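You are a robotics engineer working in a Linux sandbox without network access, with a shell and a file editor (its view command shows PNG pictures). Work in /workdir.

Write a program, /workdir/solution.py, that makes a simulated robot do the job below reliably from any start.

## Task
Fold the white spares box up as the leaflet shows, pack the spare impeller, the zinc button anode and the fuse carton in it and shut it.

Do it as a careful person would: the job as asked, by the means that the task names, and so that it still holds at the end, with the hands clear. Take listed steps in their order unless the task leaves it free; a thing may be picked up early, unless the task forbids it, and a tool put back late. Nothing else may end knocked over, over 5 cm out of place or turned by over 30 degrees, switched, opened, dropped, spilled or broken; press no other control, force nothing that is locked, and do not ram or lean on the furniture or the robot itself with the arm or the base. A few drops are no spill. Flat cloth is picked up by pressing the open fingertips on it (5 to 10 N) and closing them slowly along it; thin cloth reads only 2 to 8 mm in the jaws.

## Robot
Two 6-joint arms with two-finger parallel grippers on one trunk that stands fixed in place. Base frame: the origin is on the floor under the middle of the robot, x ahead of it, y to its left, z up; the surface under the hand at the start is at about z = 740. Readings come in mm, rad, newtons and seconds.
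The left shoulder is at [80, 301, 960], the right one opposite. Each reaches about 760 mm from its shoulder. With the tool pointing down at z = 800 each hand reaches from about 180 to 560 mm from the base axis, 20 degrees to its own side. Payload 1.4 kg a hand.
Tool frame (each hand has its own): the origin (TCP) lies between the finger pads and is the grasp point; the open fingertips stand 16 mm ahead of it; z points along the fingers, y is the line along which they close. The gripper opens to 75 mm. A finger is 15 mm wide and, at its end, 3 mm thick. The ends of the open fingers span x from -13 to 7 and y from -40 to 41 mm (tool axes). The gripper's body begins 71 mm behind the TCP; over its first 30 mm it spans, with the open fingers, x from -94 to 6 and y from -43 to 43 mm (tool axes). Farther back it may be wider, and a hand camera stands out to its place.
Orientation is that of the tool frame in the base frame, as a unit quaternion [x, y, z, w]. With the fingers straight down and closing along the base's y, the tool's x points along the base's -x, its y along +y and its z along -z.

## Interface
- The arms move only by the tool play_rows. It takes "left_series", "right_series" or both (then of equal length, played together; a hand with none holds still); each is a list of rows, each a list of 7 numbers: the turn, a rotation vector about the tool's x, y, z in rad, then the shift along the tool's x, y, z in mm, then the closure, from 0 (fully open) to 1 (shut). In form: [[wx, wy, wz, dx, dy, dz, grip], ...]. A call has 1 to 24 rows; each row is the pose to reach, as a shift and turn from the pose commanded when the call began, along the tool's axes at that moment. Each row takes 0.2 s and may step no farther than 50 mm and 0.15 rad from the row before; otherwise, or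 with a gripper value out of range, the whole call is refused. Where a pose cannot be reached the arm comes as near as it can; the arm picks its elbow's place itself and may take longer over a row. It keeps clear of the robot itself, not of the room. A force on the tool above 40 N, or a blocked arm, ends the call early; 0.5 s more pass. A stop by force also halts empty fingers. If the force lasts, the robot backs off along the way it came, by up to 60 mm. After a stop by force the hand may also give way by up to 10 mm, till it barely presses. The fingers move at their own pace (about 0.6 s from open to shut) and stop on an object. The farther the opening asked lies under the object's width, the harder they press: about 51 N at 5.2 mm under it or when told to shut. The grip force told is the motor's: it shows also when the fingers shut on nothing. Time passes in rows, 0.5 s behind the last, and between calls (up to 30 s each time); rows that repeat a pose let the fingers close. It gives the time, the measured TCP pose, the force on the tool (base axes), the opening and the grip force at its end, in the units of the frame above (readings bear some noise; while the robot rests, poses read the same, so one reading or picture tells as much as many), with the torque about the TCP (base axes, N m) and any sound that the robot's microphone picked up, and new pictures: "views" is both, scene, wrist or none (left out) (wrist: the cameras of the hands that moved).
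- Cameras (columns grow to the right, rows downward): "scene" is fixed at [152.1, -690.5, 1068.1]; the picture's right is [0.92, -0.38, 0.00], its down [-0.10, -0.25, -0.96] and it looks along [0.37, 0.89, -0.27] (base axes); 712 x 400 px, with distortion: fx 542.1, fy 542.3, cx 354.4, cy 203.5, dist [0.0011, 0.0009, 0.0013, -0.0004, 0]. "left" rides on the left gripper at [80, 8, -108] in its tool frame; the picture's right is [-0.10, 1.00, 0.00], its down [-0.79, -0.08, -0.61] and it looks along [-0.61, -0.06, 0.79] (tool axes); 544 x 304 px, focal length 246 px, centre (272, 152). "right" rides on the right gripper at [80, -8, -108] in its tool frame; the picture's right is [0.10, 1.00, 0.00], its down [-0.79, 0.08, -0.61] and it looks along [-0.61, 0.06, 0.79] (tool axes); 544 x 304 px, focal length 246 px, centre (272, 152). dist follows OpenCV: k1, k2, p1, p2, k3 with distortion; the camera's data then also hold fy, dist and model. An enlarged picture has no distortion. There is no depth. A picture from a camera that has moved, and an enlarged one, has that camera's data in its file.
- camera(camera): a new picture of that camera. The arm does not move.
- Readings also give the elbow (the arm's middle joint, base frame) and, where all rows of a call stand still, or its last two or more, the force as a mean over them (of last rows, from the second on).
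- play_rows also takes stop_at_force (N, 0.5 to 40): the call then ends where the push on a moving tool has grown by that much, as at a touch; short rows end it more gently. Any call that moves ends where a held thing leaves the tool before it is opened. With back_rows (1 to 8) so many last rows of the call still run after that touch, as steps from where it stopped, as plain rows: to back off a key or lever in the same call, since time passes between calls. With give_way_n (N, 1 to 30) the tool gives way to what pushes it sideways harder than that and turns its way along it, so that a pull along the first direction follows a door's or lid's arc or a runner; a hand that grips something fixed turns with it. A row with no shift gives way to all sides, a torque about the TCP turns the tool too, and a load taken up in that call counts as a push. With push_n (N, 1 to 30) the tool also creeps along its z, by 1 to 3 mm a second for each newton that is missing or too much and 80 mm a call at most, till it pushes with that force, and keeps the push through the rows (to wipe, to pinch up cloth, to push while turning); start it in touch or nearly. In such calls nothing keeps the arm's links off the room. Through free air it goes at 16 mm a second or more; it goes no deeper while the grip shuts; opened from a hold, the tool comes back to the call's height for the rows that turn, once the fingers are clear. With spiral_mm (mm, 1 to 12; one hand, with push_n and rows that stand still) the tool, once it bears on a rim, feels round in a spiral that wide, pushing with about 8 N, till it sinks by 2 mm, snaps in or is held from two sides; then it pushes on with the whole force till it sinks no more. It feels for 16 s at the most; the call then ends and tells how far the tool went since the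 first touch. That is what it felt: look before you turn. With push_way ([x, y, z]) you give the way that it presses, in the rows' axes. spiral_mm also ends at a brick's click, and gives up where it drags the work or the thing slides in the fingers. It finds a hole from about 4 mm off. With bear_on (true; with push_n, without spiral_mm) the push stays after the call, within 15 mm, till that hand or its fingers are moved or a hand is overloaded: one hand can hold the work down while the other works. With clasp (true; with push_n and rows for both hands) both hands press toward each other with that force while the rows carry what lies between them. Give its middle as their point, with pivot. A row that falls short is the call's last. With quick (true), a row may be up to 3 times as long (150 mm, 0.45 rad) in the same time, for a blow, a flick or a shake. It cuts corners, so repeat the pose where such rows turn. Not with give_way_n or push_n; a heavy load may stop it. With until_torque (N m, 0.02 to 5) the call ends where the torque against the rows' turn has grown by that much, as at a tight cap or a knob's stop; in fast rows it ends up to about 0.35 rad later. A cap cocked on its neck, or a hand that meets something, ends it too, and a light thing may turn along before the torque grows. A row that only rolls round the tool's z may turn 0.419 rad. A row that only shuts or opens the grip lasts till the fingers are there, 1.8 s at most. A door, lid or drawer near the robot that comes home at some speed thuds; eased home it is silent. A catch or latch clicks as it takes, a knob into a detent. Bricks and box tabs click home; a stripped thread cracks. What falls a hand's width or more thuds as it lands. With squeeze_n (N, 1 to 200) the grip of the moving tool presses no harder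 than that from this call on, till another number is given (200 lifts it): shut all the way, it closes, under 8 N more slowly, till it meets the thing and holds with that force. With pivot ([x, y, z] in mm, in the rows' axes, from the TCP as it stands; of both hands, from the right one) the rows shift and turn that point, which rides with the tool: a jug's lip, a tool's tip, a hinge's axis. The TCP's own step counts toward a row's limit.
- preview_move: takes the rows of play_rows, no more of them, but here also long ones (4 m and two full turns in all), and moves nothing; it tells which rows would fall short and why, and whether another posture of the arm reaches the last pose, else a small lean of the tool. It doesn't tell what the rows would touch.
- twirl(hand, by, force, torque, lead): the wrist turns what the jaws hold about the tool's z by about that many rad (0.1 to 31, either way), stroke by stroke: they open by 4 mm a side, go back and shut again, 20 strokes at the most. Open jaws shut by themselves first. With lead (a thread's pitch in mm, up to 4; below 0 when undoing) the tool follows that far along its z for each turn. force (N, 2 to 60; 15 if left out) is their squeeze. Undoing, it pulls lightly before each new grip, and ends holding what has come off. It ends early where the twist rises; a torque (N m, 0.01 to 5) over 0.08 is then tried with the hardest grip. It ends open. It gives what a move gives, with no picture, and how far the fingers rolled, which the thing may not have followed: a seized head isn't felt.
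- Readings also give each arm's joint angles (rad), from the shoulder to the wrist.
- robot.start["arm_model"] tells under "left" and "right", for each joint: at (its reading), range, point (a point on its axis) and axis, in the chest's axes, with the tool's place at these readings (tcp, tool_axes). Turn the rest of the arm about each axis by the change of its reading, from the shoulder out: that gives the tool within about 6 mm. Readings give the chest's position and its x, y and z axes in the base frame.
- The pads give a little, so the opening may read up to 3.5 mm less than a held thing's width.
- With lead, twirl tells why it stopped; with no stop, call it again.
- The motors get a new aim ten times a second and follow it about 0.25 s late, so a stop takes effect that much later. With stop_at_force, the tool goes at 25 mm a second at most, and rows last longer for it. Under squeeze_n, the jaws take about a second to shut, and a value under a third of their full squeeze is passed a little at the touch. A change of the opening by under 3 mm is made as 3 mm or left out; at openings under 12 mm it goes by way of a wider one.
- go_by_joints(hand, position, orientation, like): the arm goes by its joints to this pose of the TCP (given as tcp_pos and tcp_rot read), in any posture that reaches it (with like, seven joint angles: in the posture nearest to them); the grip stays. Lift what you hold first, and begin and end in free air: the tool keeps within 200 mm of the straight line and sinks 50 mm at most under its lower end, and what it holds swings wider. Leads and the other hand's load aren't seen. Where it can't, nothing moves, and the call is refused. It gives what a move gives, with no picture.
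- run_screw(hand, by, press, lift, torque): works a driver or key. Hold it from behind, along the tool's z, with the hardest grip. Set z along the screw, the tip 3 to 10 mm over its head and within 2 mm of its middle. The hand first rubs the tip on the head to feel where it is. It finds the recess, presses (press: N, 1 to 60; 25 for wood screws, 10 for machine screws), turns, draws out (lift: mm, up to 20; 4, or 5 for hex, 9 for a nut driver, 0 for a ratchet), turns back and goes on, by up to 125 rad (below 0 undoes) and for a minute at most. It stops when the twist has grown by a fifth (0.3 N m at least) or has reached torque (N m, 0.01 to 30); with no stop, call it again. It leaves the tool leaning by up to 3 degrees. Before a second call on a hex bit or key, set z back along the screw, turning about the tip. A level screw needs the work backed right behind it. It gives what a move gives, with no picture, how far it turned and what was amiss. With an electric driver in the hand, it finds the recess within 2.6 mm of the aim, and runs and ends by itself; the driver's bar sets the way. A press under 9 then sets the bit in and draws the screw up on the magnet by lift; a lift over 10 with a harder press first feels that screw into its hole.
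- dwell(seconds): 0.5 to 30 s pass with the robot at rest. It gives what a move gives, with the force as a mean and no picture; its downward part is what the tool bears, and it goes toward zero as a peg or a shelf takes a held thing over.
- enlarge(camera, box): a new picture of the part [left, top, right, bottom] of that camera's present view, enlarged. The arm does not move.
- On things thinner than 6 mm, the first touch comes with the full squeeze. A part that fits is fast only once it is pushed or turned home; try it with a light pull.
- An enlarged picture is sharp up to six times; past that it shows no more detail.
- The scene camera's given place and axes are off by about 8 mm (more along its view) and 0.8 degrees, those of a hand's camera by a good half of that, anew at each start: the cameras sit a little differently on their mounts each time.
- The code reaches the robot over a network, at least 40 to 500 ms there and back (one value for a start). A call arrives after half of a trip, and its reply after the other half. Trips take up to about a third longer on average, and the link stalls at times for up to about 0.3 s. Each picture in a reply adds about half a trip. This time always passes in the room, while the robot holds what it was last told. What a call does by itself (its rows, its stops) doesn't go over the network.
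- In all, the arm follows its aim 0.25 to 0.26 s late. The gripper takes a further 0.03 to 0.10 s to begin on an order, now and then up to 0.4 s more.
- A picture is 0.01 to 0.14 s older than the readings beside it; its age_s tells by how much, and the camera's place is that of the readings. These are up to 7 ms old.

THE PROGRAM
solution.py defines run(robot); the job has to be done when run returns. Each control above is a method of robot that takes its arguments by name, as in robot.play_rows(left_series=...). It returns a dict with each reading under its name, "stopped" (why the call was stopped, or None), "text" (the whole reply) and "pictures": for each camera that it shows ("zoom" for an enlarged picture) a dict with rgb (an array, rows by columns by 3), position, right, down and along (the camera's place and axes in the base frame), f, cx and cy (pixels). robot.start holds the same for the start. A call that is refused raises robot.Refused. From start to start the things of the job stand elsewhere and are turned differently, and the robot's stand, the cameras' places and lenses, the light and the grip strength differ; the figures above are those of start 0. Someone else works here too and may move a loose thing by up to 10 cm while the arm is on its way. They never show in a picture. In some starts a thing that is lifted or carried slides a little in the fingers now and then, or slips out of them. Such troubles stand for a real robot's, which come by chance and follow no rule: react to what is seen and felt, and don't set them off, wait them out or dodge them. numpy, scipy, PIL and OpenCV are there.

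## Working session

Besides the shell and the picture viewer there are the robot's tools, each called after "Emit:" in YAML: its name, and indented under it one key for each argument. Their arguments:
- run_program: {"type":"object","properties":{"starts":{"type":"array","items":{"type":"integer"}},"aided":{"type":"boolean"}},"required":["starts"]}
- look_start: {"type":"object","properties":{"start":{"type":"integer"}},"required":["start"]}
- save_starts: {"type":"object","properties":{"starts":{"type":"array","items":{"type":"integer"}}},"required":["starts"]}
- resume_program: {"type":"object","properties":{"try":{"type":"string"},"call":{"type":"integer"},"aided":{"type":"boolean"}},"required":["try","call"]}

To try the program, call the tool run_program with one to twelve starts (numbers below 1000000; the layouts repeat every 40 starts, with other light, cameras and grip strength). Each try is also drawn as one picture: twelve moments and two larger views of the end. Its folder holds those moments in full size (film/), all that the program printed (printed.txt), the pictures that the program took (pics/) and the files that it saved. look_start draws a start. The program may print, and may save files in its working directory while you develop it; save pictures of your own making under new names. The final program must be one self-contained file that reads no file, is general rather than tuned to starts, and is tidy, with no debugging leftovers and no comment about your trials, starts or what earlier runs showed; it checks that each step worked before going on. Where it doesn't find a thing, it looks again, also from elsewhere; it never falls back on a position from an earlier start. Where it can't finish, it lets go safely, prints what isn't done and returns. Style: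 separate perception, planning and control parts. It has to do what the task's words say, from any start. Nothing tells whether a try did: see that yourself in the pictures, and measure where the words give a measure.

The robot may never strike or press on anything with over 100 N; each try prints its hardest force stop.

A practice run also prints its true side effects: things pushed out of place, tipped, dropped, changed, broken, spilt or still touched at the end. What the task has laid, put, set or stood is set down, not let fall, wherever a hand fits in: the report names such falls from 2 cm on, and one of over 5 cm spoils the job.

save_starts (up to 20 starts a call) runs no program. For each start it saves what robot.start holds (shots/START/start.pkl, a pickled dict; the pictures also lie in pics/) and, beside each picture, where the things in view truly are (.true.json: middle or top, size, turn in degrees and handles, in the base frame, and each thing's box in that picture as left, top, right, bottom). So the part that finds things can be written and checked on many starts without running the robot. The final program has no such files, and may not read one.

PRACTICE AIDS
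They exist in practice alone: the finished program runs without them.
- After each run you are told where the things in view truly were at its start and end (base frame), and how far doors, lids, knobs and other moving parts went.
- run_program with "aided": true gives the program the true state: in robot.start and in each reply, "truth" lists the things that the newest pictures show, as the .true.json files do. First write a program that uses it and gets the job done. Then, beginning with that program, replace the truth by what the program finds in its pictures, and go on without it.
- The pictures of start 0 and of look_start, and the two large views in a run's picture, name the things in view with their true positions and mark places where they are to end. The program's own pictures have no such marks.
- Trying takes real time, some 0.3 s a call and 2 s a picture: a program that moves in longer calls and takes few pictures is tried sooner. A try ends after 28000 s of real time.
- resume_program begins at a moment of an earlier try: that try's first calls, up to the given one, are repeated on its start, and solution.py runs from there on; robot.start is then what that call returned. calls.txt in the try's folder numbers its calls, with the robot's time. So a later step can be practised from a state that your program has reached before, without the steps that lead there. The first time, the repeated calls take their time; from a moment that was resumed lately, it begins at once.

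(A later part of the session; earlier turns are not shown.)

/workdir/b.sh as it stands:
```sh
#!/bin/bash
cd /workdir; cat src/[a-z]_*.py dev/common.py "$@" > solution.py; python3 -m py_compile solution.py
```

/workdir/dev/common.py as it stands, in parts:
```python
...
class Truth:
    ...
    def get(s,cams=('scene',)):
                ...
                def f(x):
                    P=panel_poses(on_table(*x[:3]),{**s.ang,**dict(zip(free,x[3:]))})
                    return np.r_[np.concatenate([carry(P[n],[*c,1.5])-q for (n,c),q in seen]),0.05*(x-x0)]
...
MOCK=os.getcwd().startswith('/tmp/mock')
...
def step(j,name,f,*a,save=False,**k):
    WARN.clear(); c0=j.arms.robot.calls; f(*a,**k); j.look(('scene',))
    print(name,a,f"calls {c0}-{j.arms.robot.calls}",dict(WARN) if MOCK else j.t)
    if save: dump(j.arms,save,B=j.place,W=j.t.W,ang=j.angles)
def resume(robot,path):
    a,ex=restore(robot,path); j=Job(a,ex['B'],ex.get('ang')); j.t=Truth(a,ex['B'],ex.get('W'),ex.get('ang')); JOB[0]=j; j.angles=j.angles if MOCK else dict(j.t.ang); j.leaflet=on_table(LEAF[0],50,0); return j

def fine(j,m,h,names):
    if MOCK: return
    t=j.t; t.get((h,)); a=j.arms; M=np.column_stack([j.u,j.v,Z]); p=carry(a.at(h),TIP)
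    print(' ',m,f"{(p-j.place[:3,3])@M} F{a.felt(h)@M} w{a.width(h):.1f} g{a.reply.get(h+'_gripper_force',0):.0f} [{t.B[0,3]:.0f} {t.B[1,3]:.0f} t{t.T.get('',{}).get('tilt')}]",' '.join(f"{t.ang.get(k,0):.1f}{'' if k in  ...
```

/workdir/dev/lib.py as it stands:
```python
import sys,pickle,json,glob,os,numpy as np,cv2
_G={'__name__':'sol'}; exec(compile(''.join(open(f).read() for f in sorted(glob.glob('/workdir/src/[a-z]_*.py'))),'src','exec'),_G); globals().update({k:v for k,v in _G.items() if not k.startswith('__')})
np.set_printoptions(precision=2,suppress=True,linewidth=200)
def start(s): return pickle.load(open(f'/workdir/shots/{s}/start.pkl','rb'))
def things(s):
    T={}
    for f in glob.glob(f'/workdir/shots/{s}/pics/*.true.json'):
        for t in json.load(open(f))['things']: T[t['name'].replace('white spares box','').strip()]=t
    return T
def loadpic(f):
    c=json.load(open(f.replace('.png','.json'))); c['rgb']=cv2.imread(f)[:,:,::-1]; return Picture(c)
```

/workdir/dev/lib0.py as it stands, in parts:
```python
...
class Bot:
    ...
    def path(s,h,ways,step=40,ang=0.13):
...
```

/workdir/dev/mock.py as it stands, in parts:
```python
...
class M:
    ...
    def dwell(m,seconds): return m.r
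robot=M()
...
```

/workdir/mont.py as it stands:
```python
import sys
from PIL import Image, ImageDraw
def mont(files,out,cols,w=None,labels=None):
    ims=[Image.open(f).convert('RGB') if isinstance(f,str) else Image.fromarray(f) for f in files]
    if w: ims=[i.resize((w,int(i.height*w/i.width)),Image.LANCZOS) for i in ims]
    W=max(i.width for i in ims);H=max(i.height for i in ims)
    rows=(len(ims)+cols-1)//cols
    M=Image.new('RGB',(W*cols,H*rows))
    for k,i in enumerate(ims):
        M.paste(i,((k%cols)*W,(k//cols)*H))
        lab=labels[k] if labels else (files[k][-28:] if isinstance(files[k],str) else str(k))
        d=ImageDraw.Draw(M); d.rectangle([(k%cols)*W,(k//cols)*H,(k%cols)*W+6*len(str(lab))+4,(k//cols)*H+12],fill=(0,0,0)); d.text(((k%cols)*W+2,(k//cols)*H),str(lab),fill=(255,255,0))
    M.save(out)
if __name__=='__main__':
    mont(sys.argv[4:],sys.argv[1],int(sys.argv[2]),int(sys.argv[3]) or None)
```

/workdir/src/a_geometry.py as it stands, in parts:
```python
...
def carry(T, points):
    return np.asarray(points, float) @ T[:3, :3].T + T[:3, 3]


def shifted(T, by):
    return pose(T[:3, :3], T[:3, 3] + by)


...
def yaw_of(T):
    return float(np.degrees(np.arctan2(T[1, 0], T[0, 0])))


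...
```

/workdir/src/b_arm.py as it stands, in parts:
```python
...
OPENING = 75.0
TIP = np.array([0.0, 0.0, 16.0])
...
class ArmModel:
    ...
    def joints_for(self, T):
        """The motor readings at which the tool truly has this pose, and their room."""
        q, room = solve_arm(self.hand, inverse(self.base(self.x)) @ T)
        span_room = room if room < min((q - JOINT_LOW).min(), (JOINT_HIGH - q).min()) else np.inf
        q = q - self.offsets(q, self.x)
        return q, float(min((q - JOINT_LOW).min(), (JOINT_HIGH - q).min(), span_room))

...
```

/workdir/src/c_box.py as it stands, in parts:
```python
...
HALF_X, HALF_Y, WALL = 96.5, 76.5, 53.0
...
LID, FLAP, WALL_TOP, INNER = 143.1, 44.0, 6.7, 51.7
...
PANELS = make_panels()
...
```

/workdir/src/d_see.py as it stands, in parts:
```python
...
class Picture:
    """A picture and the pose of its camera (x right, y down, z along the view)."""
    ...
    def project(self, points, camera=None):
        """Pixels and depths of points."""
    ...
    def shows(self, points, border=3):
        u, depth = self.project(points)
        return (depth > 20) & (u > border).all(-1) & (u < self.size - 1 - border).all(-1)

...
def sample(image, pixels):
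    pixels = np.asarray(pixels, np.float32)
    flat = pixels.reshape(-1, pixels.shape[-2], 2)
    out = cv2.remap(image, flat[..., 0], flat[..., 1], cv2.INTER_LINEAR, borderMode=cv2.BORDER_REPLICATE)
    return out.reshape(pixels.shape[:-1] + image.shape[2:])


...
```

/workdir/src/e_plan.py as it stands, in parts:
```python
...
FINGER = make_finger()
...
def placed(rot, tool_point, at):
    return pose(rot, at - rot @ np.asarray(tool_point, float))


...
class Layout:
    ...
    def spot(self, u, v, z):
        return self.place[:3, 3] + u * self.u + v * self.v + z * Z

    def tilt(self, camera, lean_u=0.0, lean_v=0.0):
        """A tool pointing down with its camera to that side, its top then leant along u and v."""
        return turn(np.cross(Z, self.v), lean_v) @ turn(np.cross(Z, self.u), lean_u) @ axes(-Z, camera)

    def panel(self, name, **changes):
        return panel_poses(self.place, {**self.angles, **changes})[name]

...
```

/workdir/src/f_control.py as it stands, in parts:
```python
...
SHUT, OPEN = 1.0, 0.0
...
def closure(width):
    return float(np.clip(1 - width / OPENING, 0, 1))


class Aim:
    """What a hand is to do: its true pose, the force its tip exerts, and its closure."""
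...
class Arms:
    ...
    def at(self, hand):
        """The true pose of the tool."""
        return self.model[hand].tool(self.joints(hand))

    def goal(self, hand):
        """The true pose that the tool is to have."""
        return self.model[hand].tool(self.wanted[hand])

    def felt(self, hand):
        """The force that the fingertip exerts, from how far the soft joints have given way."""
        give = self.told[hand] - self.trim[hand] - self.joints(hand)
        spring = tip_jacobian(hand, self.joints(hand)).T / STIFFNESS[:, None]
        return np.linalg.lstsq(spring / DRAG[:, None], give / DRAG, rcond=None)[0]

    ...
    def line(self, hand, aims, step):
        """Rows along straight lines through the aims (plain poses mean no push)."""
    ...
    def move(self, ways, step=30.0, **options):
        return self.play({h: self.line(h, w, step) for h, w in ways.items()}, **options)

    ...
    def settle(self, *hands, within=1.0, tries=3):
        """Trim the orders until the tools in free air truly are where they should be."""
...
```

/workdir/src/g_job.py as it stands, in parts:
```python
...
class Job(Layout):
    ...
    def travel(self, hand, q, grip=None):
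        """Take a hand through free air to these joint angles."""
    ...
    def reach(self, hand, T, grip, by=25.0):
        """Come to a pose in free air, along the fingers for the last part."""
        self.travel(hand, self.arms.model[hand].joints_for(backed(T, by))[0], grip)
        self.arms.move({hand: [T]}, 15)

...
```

Emit:
resume_program:
  try: "041_start35"
  call: 372
  aided: true

```text
start 35: the program ran to its end; ended at 997 s after 62 calls; force stops 0; side effects: none; picture: runs/043_start35/film.png
truly, at the start (base frame, mm): white spares box middle [354.0, 55.0, 741.0], turned -178.0 degrees; spare impeller middle [314.0, 360.0, 751.0], turned 137.0 degrees; white spares box inside top [354.0, 53.0, 743.0], turned -178.0 degrees; zinc button anode middle [408.0, 293.0, 750.0], turned 128.0 degrees; fuse carton middle [422.0, -425.0, 750.0], turned 141.0 degrees; white spares box right back ear middle [234.0, -52.0, 741.0], turned to 0.0 degrees (shut 90.0, open 0.0); white spares box right lid wing middle [248.0, -153.0, 741.0], turned to 0.0 degrees (shut 90.0, open 0.0); white spares box back wall middle [357.0, -48.0, 741.0], turned to -0.0 degrees (shut 90.0, open 0.0); white spares box lid middle [361.0, -146.0, 741.0], turned to 0.0 degrees (shut 90.0, open 0.0); white spares box right side middle [231.0, 51.0, 741.0], turned to -0.0 degrees (shut 90.0, open 0.0); white spares box inner wall middle [348.0, 217.0, 741.0], turned to -0.0 degrees (shut 90.0, open 0.0); white spares box wall top middle [349.0, 188.0, 741.0], turned to -0.0 degrees (shut 90.0, open 0.0); white spares box front wall middle [350.0, 158.0, 741.0], turned to -0.0 degrees (shut 90.0, open 0.0); white spares box right front ear middle [227.0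, 153.0, 741.0], turned to -0.0 degrees (shut 90.0, open 0.0); white spares box lid flap middle [364.0, -240.0, 741.0], turned to 0.0 degrees (shut 90.0, open 0.0); white spares box left back ear middle [480.0, -43.0, 741.0], turned to 0.0 degrees (shut 90.0, open 0.0)
truly, at the end (base frame, mm): white spares box middle [366.0, 74.0, 741.0], turned -179.0 degrees; spare impeller middle [419.0, 70.0, 754.0], turned 138.0 degrees; white spares box inside top [366.0, 73.0, 743.0], turned -179.0 degrees; zinc button anode middle [314.0, 68.0, 753.0], turned 125.0 degrees; fuse carton middle [364.0, 67.0, 753.0], turned -90.0 degrees; white spares box lid flap middle [370.0, -154.0, 872.0], turned to 73.7 degrees (shut 90.0, open 0.0); white spares box wall top middle [365.0, 148.0, 795.0], turned to 88.4 degrees (shut 90.0, open 0.0)
truly, parts that move: white spares box right back ear turns from 90 (shut) to 0 (open) degrees: 0 at the start, 0 to 86.9 on the way, 86.9 at the end; white spares box right lid wing turns from 90 (shut) to 0 (open) degrees: 0 at the start, 0 to 88.3 on the way, 88.3 at the end; white spares box back wall turns from 90 (shut) to 0 (open) degrees: -0 at the start, -0 to 22.8 on the way, 22.8 at the end; white spares box lid turns from 90 (shut) to 0 (open) degrees: 0 at the start, 0 to 15.8 on the way, 15.8 at the end; white spares box right side turns from 90 (shut) to 0 (open) degrees: -0 at the start, -0 to 89.2 on the way, 89.2 at the end; white spares box inner wall turns from 90 (shut) to 0 (open) degrees: -0 at the start, -0 to 91 on the way, 90.9 at the end; white spares box wall top turns from 90 (shut) to 0 (open) degrees: -0 at the start, -0 to 89.5 on the way, 88.4 at the end; white spares box front wall turns from 90 (shut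) to 0 (open) degrees: -0 at the start, -0 to 89.8 on the way, 89.5 at the end
fuse carton 0.8499692892946564 0.304632120116774 {'table': -3, 'floor': -6, 'front': 4, 'top': -1, 'inner': -1}
r tip[ 413.1 -440.2  742.9] e[-0.5 -2.1 -1.1] a0.4 F[ 0.2  0.9 -1.7] w44.8 12.8
r tip[ 415.7 -439.7  846.9] e[ 2.2 -1.6  2.9] a0.5 F[ 0.5  0.4 -0.7] w44.8
r tip[365.9  48.  743.7] e[-0.5 -3.4 -3.3] a0.6 F[-0.3  0.4 -2.2] w44.8
[367 60 -179.8 t0] back=22? backE+=87? backE-=87? flap=74 front=89? frontE+=90? frontE-=90? inner=91? lid=18? side+=89? side-=89? top=88 wing+=88? wing-=88? [[364.0, 67.0, 753.0]]
spare impeller 0.4809347344773838 1.1326476531380405 {'table': -3, 'floor': -6, 'side-': 3}
l tip[318.1 347.  746.3] e[0.6 0.8 0.3] a0.6 F[ 0.1  0.  -2.5] w48.6 17.5
l tip[318.  345.2 849.6] e[ 0.4 -1.   3.7] a0.5 F[ 0.3  0.2 -0.5] w48.6
l tip[419.4  56.6 748.1] e[-1.7  1.6 -0.8] a0.4 F[ 0.6 -0.2 -3.8] w48.6
[367 60 -179.8 t0] back=22? backE+=87? backE-=87? flap=74 front=89? frontE+=90? frontE-=90? inner=91? lid=18? side+=89? side-=89? top=88 wing+=88? wing-=88? [[419.0, 70.0, 754.0]]
zinc button anode 0.9752463318038256 1.0531566750732644 {'table': -3, 'floor': -6}
l tip[442.9 356.1 744. ] e[-2.   0.6 -0.6] a0.3 F[-0.  -0.5 -0.9] w46.7 30.7
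l tip[441.5 355.9 842.8] e[-3.4  0.3 -1.9] a0.5 F[ 0.  -0.7  3.4] w46.7
l tip[311.5  53.6 749.9] e[ 2.2 -0.9  2.2] a0.4 F[-0.  -0.4 -6.2] w46.7
[367 60 -179.8 t0] back=22? backE+=87? backE-=87? flap=74 front=89? frontE+=90? frontE-=90? inner=91? lid=18? side+=89? side-=89? top=88 wing+=88? wing-=88? [[314.0, 68.0, 753.0]]
DUMP packed 434
```

```bash
cd /workdir && cat >> dev/common.py <<'EOF'
def both(j,m,names=('back','lid','flap','wing+','wing-'),cams=('scene','left','right')):
    if MOCK: return
    t=j.t; fresh=set(); a=j.arms
    for c in cams: t.get((c,)); fresh|=t.fresh
    M=np.column_stack([j.u,j.v,Z]); f=lambda h:f"{h[0]}{((carry(a.at(h),TIP)-j.place[:3,3])@M).round()}F{a.felt(h)@M}"
    print(' ',m,f(j.lid_hand),f(j.front_hand),f"[{t.B[0,3]:.0f} {t.B[1,3]:.0f} {yaw_of(t.B):.0f} t{t.T.get('',{}).get('tilt')}]",' '.join(f"{t.ang.get(k,0):.0f}{'' if k in fresh else '?'}" for k in names))
EOF
cat > dev/e12.py <<'EOF'
def on_lid(j,back,lid,s,lean,force=0.0,off=0.0,ahead=0.0):
    P=j.panel('lid',back=back,lid=lid); rot=j.tilt(-j.u,0,-lean)
    tip=(0,(OPENING/2+1.5)*np.sign(rot[:,1]@j.v),16)
    return Aim(placed(rot,tip,carry(P,(0,HALF_Y+WALL+s,-1-off))),force*P[:3,2]+ahead*j.v,OPEN)
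def on_flap(j,lid,flap,r=28,force=0.0,off=0.0):
    P=j.panel('flap',back=90,lid=lid,flap=flap)
    return Aim(placed(j.tilt(j.v,0,38),(-6,0,16),carry(P,(0,HALF_Y+WALL+LID+r,-off))),force*P[:3,2],SHUT)
def run(robot):
    j=resume(robot,'/workdir/runs/043_start35/packed.pkl'); F,L=j.front_hand,j.lid_hand; a=j.arms
    j.angles.update(back=23,lid=16)
    step(j,'hold',j.hold_front)
    j.angles.update(back=23,lid=16)
    def p1():
        j.touching=('lid','front','top','inner')
        A=on_lid(j,23,16,126,48,off=14); j.reach(L,A.T,OPEN); both(j,'start')
        a.move({L:[on_lid(j,b,l,s,48,1.5) for b,l,s in((30,16,126),(45,17,126),(60,18,126),(75,19,126),(90,20,124))]},10); both(j,'up')
        j.angles.update(back=90,lid=20)
        T=a.goal(F); a.move({F:[T,Aim(T,grip=closure(26)),T,T,shifted(T,45*Z),shifted(T,60*Z+45*j.v)]},12)
        j.travel(F,a.model[F].joints_for(shifted(on_flap(j,68,74).T,35*j.v+15*Z))[0],SHUT); both(j,'free')
    step(j,'p1',p1,save='p1')
    def p2():
        for l,s,lean in((35,100,45),(50,78,40),(60,64,36),(68,58,35)):
            a.move({L:[on_lid(j,90,l,s,lean,255/s)]},6); both(j,l)
        j.angles.update(back=90,lid=68)
    step(j,'p2',p2,save='p2')
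    def p3():
        j.touching=('lid','flap','back','top','inner')
        a.move({F:[on_flap(j,68,74,off=6)]},8)
        for l,k,f in((68,85,6),(68,97,7),(68,108,8),(72,106,8),(76,103,8)):
            A=on_flap(j,l,k,force=f)
            a.move({F:[A,A],L:[on_lid(j,90,l,58,35,4.4,ahead=f)]},4); both(j,(l,k))
        T=a.goal(F); a.move({F:[Aim(shifted(T,8*j.v+6*Z)),shifted(T,25*j.v+30*Z)],L:[on_lid(j,90,77,58,35,5,ahead=2)]},6); both(j,'off')
    step(j,'p3',p3,save='p3')
    def p4():
        T=placed(j.tilt(j.v,0,25),(6,0,16),j.spot(0,50,56))
        a.move({F:[shifted(T,50*Z+10*j.v),shifted(T,36*Z),Aim(shifted(T,15*Z),-5*Z),Aim(T,-6*Z),Aim(T,-12*Z)]},6); both(j,'pressed')
        a.move({L:[shifted(a.goal(L),30*Z-30*j.v)]},10); both(j,'L off')
        a.robot.dwell(seconds=15)
        a.move({F:[T,shifted(T,50*Z)]},5); both(j,'F off')
        a.robot.dwell(seconds=25); both(j,'later')
    step(j,'p4',p4,save='p4')
EOF
./b.sh dev/e12.py && python3 dev/mock.py 35
```

```text
hold () calls 435-438 {}
p1 () calls 438-444 {'flap': (2, 'r', 441, 2)}
DUMP p1 444
p2 () calls 444-448 {'back': (5, 'r', 447, 0), 'wing-': (4, 'r', 448, 1)}
DUMP p2 448
p3 () calls 448-455 {'front': (3, 'l', 455, 0)}
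DUMP p3 455
p4 () calls 455-460 {}
DUMP p4 460
```

Emit:
resume_program:
  try: "043_start35"
  call: 434
  aided: true

```text
start 35: the program ran to its end; ended at 1114 s after 82 calls; force stops 0; side effects: none; picture: runs/044_start35/film.png
truly, at the start (base frame, mm): white spares box middle [354.0, 55.0, 741.0], turned -178.0 degrees; spare impeller middle [314.0, 360.0, 751.0], turned 137.0 degrees; white spares box inside top [354.0, 53.0, 743.0], turned -178.0 degrees; zinc button anode middle [408.0, 293.0, 750.0], turned 128.0 degrees; fuse carton middle [422.0, -425.0, 750.0], turned 141.0 degrees; white spares box right back ear middle [234.0, -52.0, 741.0], turned to 0.0 degrees (shut 90.0, open 0.0); white spares box right lid wing middle [248.0, -153.0, 741.0], turned to 0.0 degrees (shut 90.0, open 0.0); white spares box back wall middle [357.0, -48.0, 741.0], turned to -0.0 degrees (shut 90.0, open 0.0); white spares box lid middle [361.0, -146.0, 741.0], turned to 0.0 degrees (shut 90.0, open 0.0); white spares box right side middle [231.0, 51.0, 741.0], turned to -0.0 degrees (shut 90.0, open 0.0); white spares box inner wall middle [348.0, 217.0, 741.0], turned to -0.0 degrees (shut 90.0, open 0.0); white spares box wall top middle [349.0, 188.0, 741.0], turned to -0.0 degrees (shut 90.0, open 0.0); white spares box front wall middle [350.0, 158.0, 741.0], turned to -0.0 degrees (shut 90.0, open 0.0); white spares box right front ear middle [227.0, 153.0, 741.0], turned to -0.0 degrees (shut 90.0, open 0.0); white spares box lid flap middle [364.0, -240.0, 741.0], turned to 0.0 degrees (shut 90.0, open 0.0); white spares box left back ear middle [480.0, -43.0, 741.0], turned to 0.0 degrees (shut 90.0, open 0.0)
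truly, at the end (base frame, mm): white spares box lid flap middle [366.0, 133.0, 816.0], turned to 90.8 degrees (shut 90.0, open 0.0); white spares box back wall middle [368.0, -8.0, 768.0], turned to 86.0 degrees (shut 90.0, open 0.0); white spares box lid middle [367.0, 58.0, 816.0], turned to 76.5 degrees (shut 90.0, open 0.0); white spares box wall top middle [366.0, 144.0, 794.0], turned to 92.7 degrees (shut 90.0, open 0.0); white spares box front wall middle [365.0, 147.0, 768.0], turned to 89.5 degrees (shut 90.0, open 0.0); white spares box left lid wing middle [459.0, 69.0, 798.0], turned to 88.5 degrees (shut 90.0, open 0.0); white spares box right lid wing middle [274.0, 66.0, 798.0], turned to 88.2 degrees (shut 90.0, open 0.0); white spares box left side middle [463.0, 72.0, 768.0], turned to 89.5 degrees (shut 90.0, open 0.0); white spares box right side middle [270.0, 69.0, 768.0], turned to 89.5 degrees (shut 90.0, open 0.0); box leaflet middle [715.0, -51.0, 873.0], turned -100.0 degrees
truly, parts that move: white spares box right back ear turns from 90 (shut) to 0 (open) degrees: 0 at the start, 0 to 90 on the way, 89.3 at the end; white spares box right lid wing turns from 90 (shut) to 0 (open) degrees: 0 at the start, 0 to 88.3 on the way, 88.2 at the end; white spares box back wall turns from 90 (shut) to 0 (open) degrees: -0 at the start, -0 to 90.5 on the way, 86 at the end; white spares box lid turns from 90 (shut) to 0 (open) degrees: 0 at the start, 0 to 76.9 on the way, 76.5 at the end; white spares box right side turns from 90 (shut) to 0 (open) degrees: -0 at the start, -0 to 89.5 on the way, 89.5 at the end; white spares box inner wall turns from 90 (shut) to 0 (open) degrees: -0 at the start, -0 to 92.1 on the way, 91.8 at the end; white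 spares box wall top turns from 90 (shut) to 0 (open) degrees: -0 at the start, -0 to 92.7 on the way, 92.7 at the end; white spares box front wall turns from 90 (shut) to 0 (open) degrees: -0 at the start, -0 to 89.8 on the way, 89.5 at the end
 16 74 88? 88
  up r[  3. -65. 144.]F[-0.7  2.3  0.2] l[ 5. 74. 28.]F[ -0.3  -0.2 -13.7] [366 56 -180 t0] 79 34 74 88 88
  free r[  2. -64. 144.]F[-0.6  1.9  0.4] l[  7. 113. 110.]F[ 0.9 -2.  -5.1] [366 57 180 t0] 79 34 74 88 88
p1 () calls 439-455 [366 57 180.0 t0] back=79 backE+=89 backE-=89 flap=74 front=90 frontE+=90? frontE-=90? inner=92 lid=34 side+=89 side-=89 top=87 wing+=88 wing-=88
DUMP p1 455
  35 r[  4. -49. 113.]F[-0.5  2.6 -1.2] l[  7. 113. 110.]F[ 0.8 -1.8 -4.9] [366 57 -180 t0] 90 33 74 88 88
  50 r[  2. -50.  84.]F[-0.7  3.  -3.4] l[  7. 113. 110.]F[ 0.8 -1.8 -5. ] [366 57 -180 t0] 90 46 73 88 88
  60 r[  3. -53.  71.]F[-0.6  2.4 -4.5] l[  6. 113. 109.]F[ 0.8 -1.7 -4.8] [366 57 -180 t0] 90 54 73 88 88
  68 r[  4. -57.  60.]F[-0.5  2.6 -4.5] l[  6. 113. 109.]F[ 0.8 -1.7 -4.8] [366 57 -180 t0] 90 63 73 88 88
p2 () calls 455-472 [366 57 -180.0 t0] back=90 backE+=90 backE-=90 flap=73 front=90 frontE+=90? frontE-=90? inner=92 lid=63 side+=89 side-=89 top=87 wing+=88 wing-=88
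DUMP p2 472
  (68, 85) r[  4. -48.  60.]F[-0.9  4.9 -2.3] l[ 3. 65. 90.]F[ 1.  -5.7 -7.8] [366 57 -180 t0] 88 69 91 88 88
  (68, 97) r[  4. -47.  60.]F[-0.8  5.5 -2. ] l[ 3. 59. 88.]F[ 0.9 -6.8 -6.7] [366 57 -180 t0] 88 69 112 88 88
  (68, 108) r[  4. -47.  60.]F[-0.8  6.5 -2. ] l[ 2. 56. 87.]F[ 1.3 -9.  -6.5] [366 57 -180 t0] 88 69 116 88 88
  (72, 106) r[  4. -47.  60.]F[-0.5  7.8 -3.4] l[ 8. 56. 81.]F[ 1.2 -8.6 -5.7] [366 57 -180 t0] 88 69 115 88 88
  (76, 103) r[  4. -46.  60.]F[-0.3  8.8 -4.7] l[ 8. 56. 72.]F[ 0.9 -8.2 -5.5] [366 57 -180 t0] 88 69 115 88 88
  off r[  4. -50.  53.]F[-0.6  2.9 -4.8] l[  6.  92. 100.]F[ 0.5 -1.2 -3.8] [366 56 -180 t0] 86 76 91 88 88
p3 () calls 472-498 [366 56 -180.0 t0] back=86 backE+=90? backE-=90? flap=91 front=89 frontE+=90? frontE-=90? inner=92? lid=76 side+=89 side-=89 top=87 wing+=88 wing-=88
DUMP p3 498
  pressed r[  5. -50.  52.]F[-0.7  2.9 -4.6] l[ 2. 42. 91.]F[  5.9  -7.  -35.2] [366 56 -180 tNone] 86 77 90 88 88
  L off r[  2. -89.  80.]F[-0.9  0.7  1.6] l[ 2. 42. 91.]F[  5.9  -7.  -35.3] [367 56 -180 tNone] 86 77 90 88 88
  F off r[  1. -89.  80.]F[-0.9  0.7  1.6] l[  5.  41. 121.]F[ 1.  -0.4 -4.5] [367 56 -180 tNone] 86 76 91 88 88
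  later r[  1. -89.  80.]F[-0.9  0.7  1.6] l[  5.  41. 121.]F[ 1.  -0.4 -4.5] [367 56 -180 tNone] 86 76 91 88 88
p4 () calls 498-516 [367 56 -179.8 tNone] back=86 backE+=90? backE-=90? flap=91 front=90 frontE+=90? frontE-=90? inner=92? lid=76 side+=90 side-=90 top=93 wing+=88 wing-=88
DUMP p4 516
```

```bash
cd /workdir
python3 - <<'EOF'
s=open('/workdir/dev/e12.py').read()
s=s[:s.index('def run')]+'''def run(robot):
    j=resume(robot,'/workdir/runs/044_start35/p2.pkl'); F,L=j.front_hand,j.lid_hand; a=j.arms
    def p3():
        j.touching=('lid','flap','back','top','inner')
        a.settle(F)
        a.move({F:[on_flap(j,66,74,33,off=8)],L:[on_lid(j,90,68,62,31,5.5,ahead=1)]},8); both(j,'near')
        for l,k,r,f,fl in((67,90,33,2.5,5),(67,104,33,3.5,5),(72,103,30,4,6),(77,101,24,4.5,7),(81,98,16,4.5,8)):
            A=on_flap(j,l,k,r,force=f)
            a.move({F:[A,A],L:[on_lid(j,90,l,62,31,fl,ahead=2)]},4); both(j,(l,k))
        T=a.goal(F); a.move({F:[Aim(shifted(T,8*j.v+6*Z)),shifted(T,25*j.v+30*Z)]},6); both(j,'off')
        for l,fl in((86,9),(90,11)):
            a.move({L:[on_lid(j,90,l,62,31,fl,ahead=2)]},4); both(j,l)
    step(j,'p3',p3,save='p3')
    def p4():
        T=placed(j.tilt(j.v,0,25),(6,0,16),j.spot(0,50,56))
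        a.move({F:[shifted(T,50*Z+10*j.v),shifted(T,16*Z),Aim(T,-6*Z),Aim(T,-10*Z)]},6); both(j,'pressed')
        a.move({L:[shifted(a.goal(L),30*Z-30*j.v)]},10); both(j,'L off')
        a.robot.dwell(seconds=15)
        a.move({F:[T,shifted(T,50*Z)]},5); both(j,'F off')
        a.robot.dwell(seconds=25); both(j,'later')
    step(j,'p4',p4,save='p4')
'''
open('/workdir/dev/e13.py','w').write(s)
EOF
./b.sh dev/e13.py && python3 dev/mock.py 35
```

```text
p3 () calls 473-484 {'front': (2, 'l', 481, 1)}
DUMP p3 484
p4 () calls 484-489 {}
DUMP p4 489
```

Emit:
resume_program:
  try: "044_start35"
  call: 472
  aided: true

```text
start 35: the program ran to its end; ended at 1122 s after 59 calls; force stops 0; side effects: none; picture: runs/045_start35/film.png
truly, at the start (base frame, mm): white spares box middle [354.0, 55.0, 741.0], turned -178.0 degrees; spare impeller middle [314.0, 360.0, 751.0], turned 137.0 degrees; white spares box inside top [354.0, 53.0, 743.0], turned -178.0 degrees; zinc button anode middle [408.0, 293.0, 750.0], turned 128.0 degrees; fuse carton middle [422.0, -425.0, 750.0], turned 141.0 degrees; white spares box right back ear middle [234.0, -52.0, 741.0], turned to 0.0 degrees (shut 90.0, open 0.0); white spares box right lid wing middle [248.0, -153.0, 741.0], turned to 0.0 degrees (shut 90.0, open 0.0); white spares box back wall middle [357.0, -48.0, 741.0], turned to -0.0 degrees (shut 90.0, open 0.0); white spares box lid middle [361.0, -146.0, 741.0], turned to 0.0 degrees (shut 90.0, open 0.0); white spares box right side middle [231.0, 51.0, 741.0], turned to -0.0 degrees (shut 90.0, open 0.0); white spares box inner wall middle [348.0, 217.0, 741.0], turned to -0.0 degrees (shut 90.0, open 0.0); white spares box wall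 top middle [349.0, 188.0, 741.0], turned to -0.0 degrees (shut 90.0, open 0.0); white spares box front wall middle [350.0, 158.0, 741.0], turned to -0.0 degrees (shut 90.0, open 0.0); white spares box right front ear middle [227.0, 153.0, 741.0], turned to -0.0 degrees (shut 90.0, open 0.0); white spares box lid flap middle [364.0, -240.0, 741.0], turned to 0.0 degrees (shut 90.0, open 0.0); white spares box left back ear middle [480.0, -43.0, 741.0], turned to 0.0 degrees (shut 90.0, open 0.0)
truly, at the end (base frame, mm): white spares box back wall middle [367.0, -8.0, 768.0], turned to 87.8 degrees (shut 90.0, open 0.0); white spares box wall top middle [365.0, 143.0, 795.0], turned to 87.3 degrees (shut 90.0, open 0.0); white spares box lid middle [366.0, 63.0, 791.0], turned to 94.9 degrees (shut 90.0, open 0.0); white spares box inner wall middle [365.0, 140.0, 769.0], turned to 91.9 degrees (shut 90.0, open 0.0); white spares box front wall middle [365.0, 147.0, 768.0], turned to 89.5 degrees (shut 90.0, open 0.0); white spares box left lid wing middle [458.0, 66.0, 771.0], turned to 88.4 degrees (shut 90.0, open 0.0); white spares box right side middle [269.0, 69.0, 768.0], turned to 89.7 degrees (shut 90.0, open 0.0); white spares box left side middle [462.0, 71.0, 768.0], turned to 89.7 degrees (shut 90.0, open 0.0); box leaflet middle [715.0, -51.0, 873.0], turned -100.0 degrees
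truly, parts that move: white spares box right back ear turns from 90 (shut) to 0 (open) degrees: 0 at the start, 0 to 90 on the way, 89.4 at the end; white spares box right lid wing turns from 90 (shut) to 0 (open) degrees: 0 at the start, 0 to 88.3 on the way, 88.1 at the end; white spares box back wall turns from 90 (shut) to 0 (open) degrees: -0 at the start, -0 to 90.5 on the way, 87.8 at the end; white spares box lid turns from 90 (shut) to 0 (open) degrees: 0 at the start, 0 to 94.9 on the way, 94.9 at the end; white spares box right side turns from 90 (shut) to 0 (open) degrees: -0 at the start, -0 to 89.7 on the way, 89.7 at the end; white spares box inner wall turns from 90 (shut) to 0 (open) degrees: -0 at the start, -0 to 92.1 on the way, 91.9 at the end; white spares box wall top turns from 90 (shut) to 0 (open) degrees: -0 at the start, -0 to 88.4 on the way, 87.3 at the end; white spares box front wall turns from 90 (shut) to 0 (open) degrees: -0 at the start, -0 to 89.5 on the way, 89.5 at the end
  near r[  2. -56.  57.]F[-1.   2.5 -3.8] l[-3. 88. 86.]F[ 0.2 -0.1  0.3] [366 57 180 t0] 90 68 73 88 88
  (67, 90) r[  2. -56.  58.]F[-0.8  2.4 -1.8] l[-5. 71. 72.]F[ 0.2 -1.1  1. ] [366 57 -180 t0] 90 68 96 88 88
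  (67, 104) r[  3. -56.  58.]F[-0.7  2.5 -1.9] l[-4. 63. 69.]F[-0.1 -1.8  1.8] [366 57 -180 t0] 90 68 110 88 88
  (72, 103) r[  2. -56.  52.]F[-0.8  4.1 -4.6] l[-2. 65. 61.]F[-0.  -2.1  2.2] [366 56 -180 t0] 88 76 105 88 88
  (77, 101) r[  2. -57.  46.]F[-0.9  4.3 -5.9] l[ 1. 66. 60.]F[ 0.2 -3.9 -0. ] [366 56 -180 t0] 87 84 103 88 88
  (81, 98) r[  1. -56.  37.]F[-1.4  2.4 -4.7] l[ 3. 61. 61.]F[-0.2 -2.5  0.9] [366 56 180 t0] 88 93 87 88 88
  off r[  1. -56.  37.]F[-1.3  2.1 -4.1] l[-1. 95. 83.]F[-0.7  2.3  5.9] [366 56 180 t0] 88 93 87 88? 88?
  86 r[  2. -56.  33.]F[-1.4  2.6 -6.7] l[-2. 95. 84.]F[-0.5  2.1  5.5] [366 56 180 t0] 88 95 85 88? 88?
  90 r[  2. -56.  32.]F[ -1.2   2.8 -10.4] l[-2. 95. 84.]F[-0.5  2.1  5.5] [366 56 180 t0] 88 94 85? 88? 88?
p3 () calls 473-513 [366 56 179.9 t0] back=88 backE+=90? backE-=90? flap=73? front=90 frontE+=90? frontE-=90? inner=92 lid=94 side+=90 side-=90 top=87 wing+=88? wing-=88?
DUMP p3 513
  pressed r[  2. -55.  32.]F[ -1.2   2.7 -10.5] l[-13.  53.  50.]F[ 0.6 -1.1 -9.8] [366 56 180 t0] 88 94 73? 88? 88?
  L off r[  1. -85.  67.]F[-0.8  1.   1.4] l[-13.  52.  50.]F[ 0.7 -0.9 -9.6] [366 56 180 t0] 88 95 73? 88? 88?
  F off r[  2. -86.  68.]F[-0.8  1.4  0.9] l[ -1.  46. 105.]F[-0.5  0.6  4. ] [366 55 180 tNone] 88 95 73? 88 88
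  later r[  2. -86.  68.]F[-0.8  1.4  0.9] l[ -1.  46. 105.]F[-0.5  0.6  4. ] [366 56 180 tNone] 88 95 73? 88 88
p4 () calls 513-531 [366 56 179.9 tNone] back=88 backE+=90? backE-=90? flap=73? front=90 frontE+=90? frontE-=90? inner=92 lid=95 side+=90 side-=90 top=87 wing+=88? wing-=88
DUMP p4 531
```

```bash
cd /workdir && python3 mont.py pics/m1.png 3 544 $(ls runs/045_start35/pics/*.png | sort | tail -4) $(ls runs/045_start35/pics/*_left.png | sort | head -5)
```

```text
(no output)
```

View /workdir/pics/m1.png

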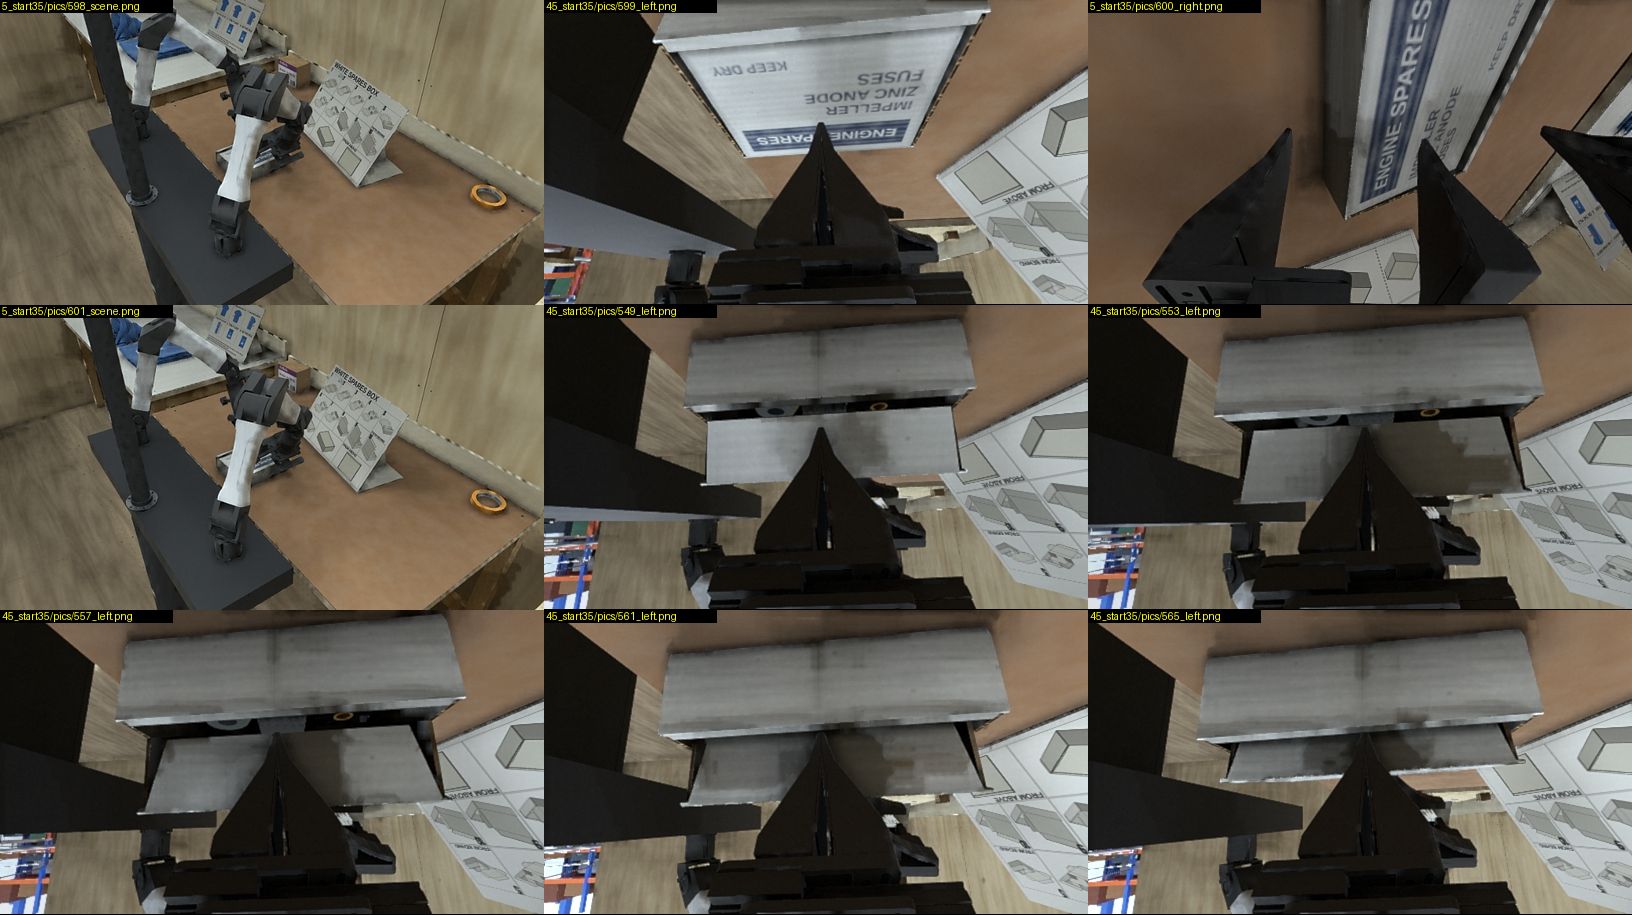

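```bash
cd /workdir
cat > dev/e14.py <<'EOF'
def run(robot):
    j=resume(robot,'/workdir/runs/007_start35/cal.pkl'); F,L=j.front_hand,j.lid_hand; a=j.arms
    j.touching=tuple(PANELS)
    for name,lean,w,N in(('open',0,75,3),('open',0,75,8),('shut',0,0,8),('shut25',25,0,8),('shut-30',-30,0,8)):
        rot=j.tilt(-j.u,-lean)
        T=placed(rot,(0,0,16),j.spot(0,-60,3)); T=shifted(T,(743-carry(T,FINGER)[:,2].min())*Z)
        j.reach(L,shifted(T,10*Z),closure(w)); a.settle(L)
        a.move({L:[T,Aim(T,-N*Z)]},5); fine(j,name+str(N),L,())
        for d in(15,30,45):
            a.move({L:[Aim(shifted(T,d*j.v),-N*Z+0.3*N*j.v)]*2},5); fine(j,d,L,())
        T=a.at(L); a.move({L:[T,shifted(T,40*Z)]},10); j.look()
EOF
./b.sh dev/e14.py && python3 dev/mock.py 35
```

```text
(no output)
```

Emit:
resume_program:
  try: "007_start35"
  call: 47
  aided: true

```text
start 35: the program ran to its end; ended at 196 s after 74 calls; force stops 0; side effects: none; picture: runs/046_start35/film.png
truly, at the start (base frame, mm): white spares box middle [354.0, 55.0, 741.0], turned -178.0 degrees; spare impeller middle [314.0, 360.0, 751.0], turned 137.0 degrees; white spares box inside top [354.0, 53.0, 743.0], turned -178.0 degrees; zinc button anode middle [408.0, 293.0, 750.0], turned 128.0 degrees; fuse carton middle [422.0, -425.0, 750.0], turned 141.0 degrees; white spares box right back ear middle [234.0, -52.0, 741.0], turned to 0.0 degrees (shut 90.0, open 0.0); white spares box right lid wing middle [248.0, -153.0, 741.0], turned to 0.0 degrees (shut 90.0, open 0.0); white spares box back wall middle [357.0, -48.0, 741.0], turned to -0.0 degrees (shut 90.0, open 0.0); white spares box lid middle [361.0, -146.0, 741.0], turned to 0.0 degrees (shut 90.0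, open 0.0); white spares box right side middle [231.0, 51.0, 741.0], turned to -0.0 degrees (shut 90.0, open 0.0); white spares box inner wall middle [348.0, 217.0, 741.0], turned to -0.0 degrees (shut 90.0, open 0.0); white spares box wall top middle [349.0, 188.0, 741.0], turned to -0.0 degrees (shut 90.0, open 0.0); white spares box front wall middle [350.0, 158.0, 741.0], turned to -0.0 degrees (shut 90.0, open 0.0); white spares box right front ear middle [227.0, 153.0, 741.0], turned to -0.0 degrees (shut 90.0, open 0.0); white spares box lid flap middle [364.0, -240.0, 741.0], turned to 0.0 degrees (shut 90.0, open 0.0); white spares box left back ear middle [480.0, -43.0, 741.0], turned to 0.0 degrees (shut 90.0, open 0.0)
truly, at the end (base frame, mm): white spares box middle [343.0, 149.0, 741.0], turned 180.0 degrees; spare impeller middle [314.0, 362.0, 751.0], turned 138.0 degrees; white spares box inside top [343.0, 147.0, 743.0], turned 180.0 degrees; zinc button anode middle [416.0, 362.0, 750.0], turned 122.0 degrees; fuse carton middle [422.0, -425.0, 750.0], turned 141.0 degrees; white spares box back wall middle [342.0, 46.0, 742.0], turned to 0.1 degrees (shut 90.0, open 0.0); white spares box left back ear middle [465.0, 45.0, 742.0], turned to 0.2 degrees (shut 90.0, open 0.0); white spares box left side middle [466.0, 148.0, 742.0], turned to 0.2 degrees (shut 90.0, open 0.0); white spares box right back ear middle [219.0, 47.0, 742.0], turned to 0.2 degrees (shut 90.0, open 0.0); white spares box lid middle [342.0, -52.0, 742.0], turned to -0.1 degrees (shut 90.0, open 0.0); white spares box right side middle [220.0, 150.0, 742.0], turned to 0.2 degrees (shut 90.0, open 0.0); white spares box front wall middle [344.0, 252.0, 742.0], turned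 to 0.2 degrees (shut 90.0, open 0.0); white spares box left lid wing middle [454.0, -56.0, 742.0], turned to 0.2 degrees (shut 90.0, open 0.0); white spares box right lid wing middle [229.0, -55.0, 742.0], turned to 0.1 degrees (shut 90.0, open 0.0); white spares box wall top middle [344.0, 282.0, 742.0], turned to 0.6 degrees (shut 90.0, open 0.0); white spares box left front ear middle [467.0, 251.0, 742.0], turned to -0.0 degrees (shut 90.0, open 0.0)
truly, parts that move: white spares box right back ear turns from 90 (shut) to 0 (open) degrees: 0 at the start, 0 to 0.2 on the way, 0.2 at the end; white spares box right lid wing turns from 90 (shut) to 0 (open) degrees: 0 at the start, 0 to 0.1 on the way, 0.1 at the end; white spares box back wall turns from 90 (shut) to 0 (open) degrees: -0 at the start, -0 to 0.2 on the way, 0.1 at the end; white spares box lid turns from 90 (shut) to 0 (open) degrees: 0 at the start, -0.2 to 0 on the way, -0.1 at the end; white spares box right side turns from 90 (shut) to 0 (open) degrees: -0 at the start, -0 to 0.2 on the way, 0.2 at the end; white spares box inner wall turns from 90 (shut) to 0 (open) degrees: -0 at the start, -0 to -0 on the way, -0 at the end; white spares box wall top turns from 90 (shut) to 0 (open) degrees: -0 at the start, -0 to 0.6 on the way, 0.6 at the end; white spares box front wall turns from 90 (shut) to 0 (open) degrees: -0 at the start, -0 to 0.4 on the way, 0.2 at the end
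  open3 [ -1.1 -62.5   2. ] F[-0.5  0.5 -4. ] w74.8 g0 [354 41 t0] 
  15 [ -0.3 -47.2   3.5] F[-0.4  1.5 -4.2] w75.1 g0 [354 45 t0] 
  30 [  0.8 -32.1   3.2] F[-0.6  1.3 -3.6] w75.1 g0 [354 50 t0] 
  45 [  0.4 -16.7   2.3] F[-0.5  1.2 -3.4] w75.1 g0 [353 54 t0] 
  open8 [  0.8 -59.9   1.5] F[-0.3  0.5 -9.6] w74.8 g0 [353 54 t0] 
  15 [  0.6 -43.9   2.6] F[-0.4  2.6 -8.5] w74.8 g0 [353 63 t0] 
  30 [  0.4 -32.4   2.7] F[-0.6  2.8 -8.3] w74.8 g0 [353 70 t0] 
  45 [ -0.1 -18.3   1.3] F[-0.6  2.8 -7.8] w74.8 g0 [352 78 t0] 
  shut8 [ -0.5 -60.8   1.4] F[-0.3  0.4 -8.8] w0.0 g39 [352 78 t0] 
  15 [ -3.1 -56.4   1.2] F[-0.3  4.  -9.1] w0.0 g39 [352 78 t0] 
  30 [ -2.4 -46.    1.5] F[-0.6  4.5 -9. ] w0.0 g39 [352 85 t0] 
  45 [ -2.4 -30.6   1.3] F[-0.6  4.4 -8.7] w0.0 g39 [352 95 t0] 
  shut258 [ -4.3 -63.9   3.8] F[ 0.6  0.1 -9.2] w0.0 g40 [352 95 t0] 
  15 [ -5.9 -60.6   4. ] F[ 0.8  4.  -9.6] w0.0 g39 [352 95 t0] 
  30 [ -5.4 -59.5   4.4] F[  0.8   5.6 -10.8] w0.0 g39 [352 95 t0] 
  45 [ -6.  -48.2   4.9] F[  0.5   5.8 -10.7] w0.0 g39 [352 103 t0] 
  shut-308 [ 23.4 -34.5   2.5] F[-3.8 -4.4 -5.9] w0.0 g39 [360 119 t0] 
  15 [  7.8 -46.9 -15.6] F[-4.  -0.5 -5.3] w0.0 g40 [360 120 t0] 
  30 [  1.4 -35.4   1.7] F[-3.8  0.6 -6.7] w0.0 g39 [343 120 t0] 
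  45 [  3.6 -19.    2.5] F[-5.  -3.1 -2.6] w0.0 g39 [345 135 t0]
```

```bash
cd /workdir && cat dev/top.py; cat > dev/t.py <<'EOF'
import sys; sys.path.insert(0,'/workdir/dev')
from lib import *
tiles=[]
for s in range(int(sys.argv[1]),int(sys.argv[2])):
    p=Picture(start(s)['pictures']['scene'])
    xs=np.arange(1050,50,-4.); ys=np.arange(800,-800,-4.)
    P=np.stack(np.meshgrid(xs,ys,indexing='ij'),-1); P=np.concatenate([P,np.full(P.shape[:2]+(1,),740.)],-1)
    im=sample(p.rgb,p.project(P)[0])*p.shows(P)[...,None]; im=np.ascontiguousarray(im.astype(np.uint8))
    px=lambda x,y:(int((800-y)/4),int((1050-x)/4))
    cv2.rectangle(im,px(494,200),px(196,-320),(0,255,0),1); cv2.line(im,px(165,435),px(165,-435),(255,0,0),1)
    cv2.putText(im,str(s),(3,16),0,0.6,(255,255,0),2); tiles.append(im)
n=4; rows=[np.hstack(tiles[i:i+n]) for i in range(0,len(tiles),n)]
cv2.imwrite('/workdir/pics/m1.png',np.vstack(rows)[:,:,::-1])
EOF
python3 dev/t.py 20 40
```

```text
from lib import *
out=[]
for s in map(int,sys.argv[1:]):
    p=Picture(start(s)['pictures']['scene']); B,cam=find_blank(p); p.pose=cam
    k=3.0; xs,ys=np.meshgrid(np.arange(900,0,-k),np.arange(750,-750,-k),indexing='ij')
    P=np.stack([xs,ys,0*xs+740],-1); im=sample(p.rgb,p.project(P)[0]).copy(); im[~p.shows(P)]=0
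    px=lambda x,y:(int((750-y)/k),int((900-x)/k))
    for x in(163,350,500): cv2.line(im,px(x,435),px(x,-435),(255,0,0),1)
    for n,t in things(s).items():
        if n in('spare impeller','zinc button anode','fuse carton'): cv2.circle(im,px(*t['centre'][:2]),9,(0,255,0),1)
    cv2.putText(im,str(s),(5,20),0,.7,(255,255,0),2); out.append(im)
while len(out)%3: out.append(0*out[0])
cv2.imwrite('/tmp/m.png',np.vstack([np.hstack(out[i:i+3]) for i in range(0,len(out),3)])[:,:,::-1])
```

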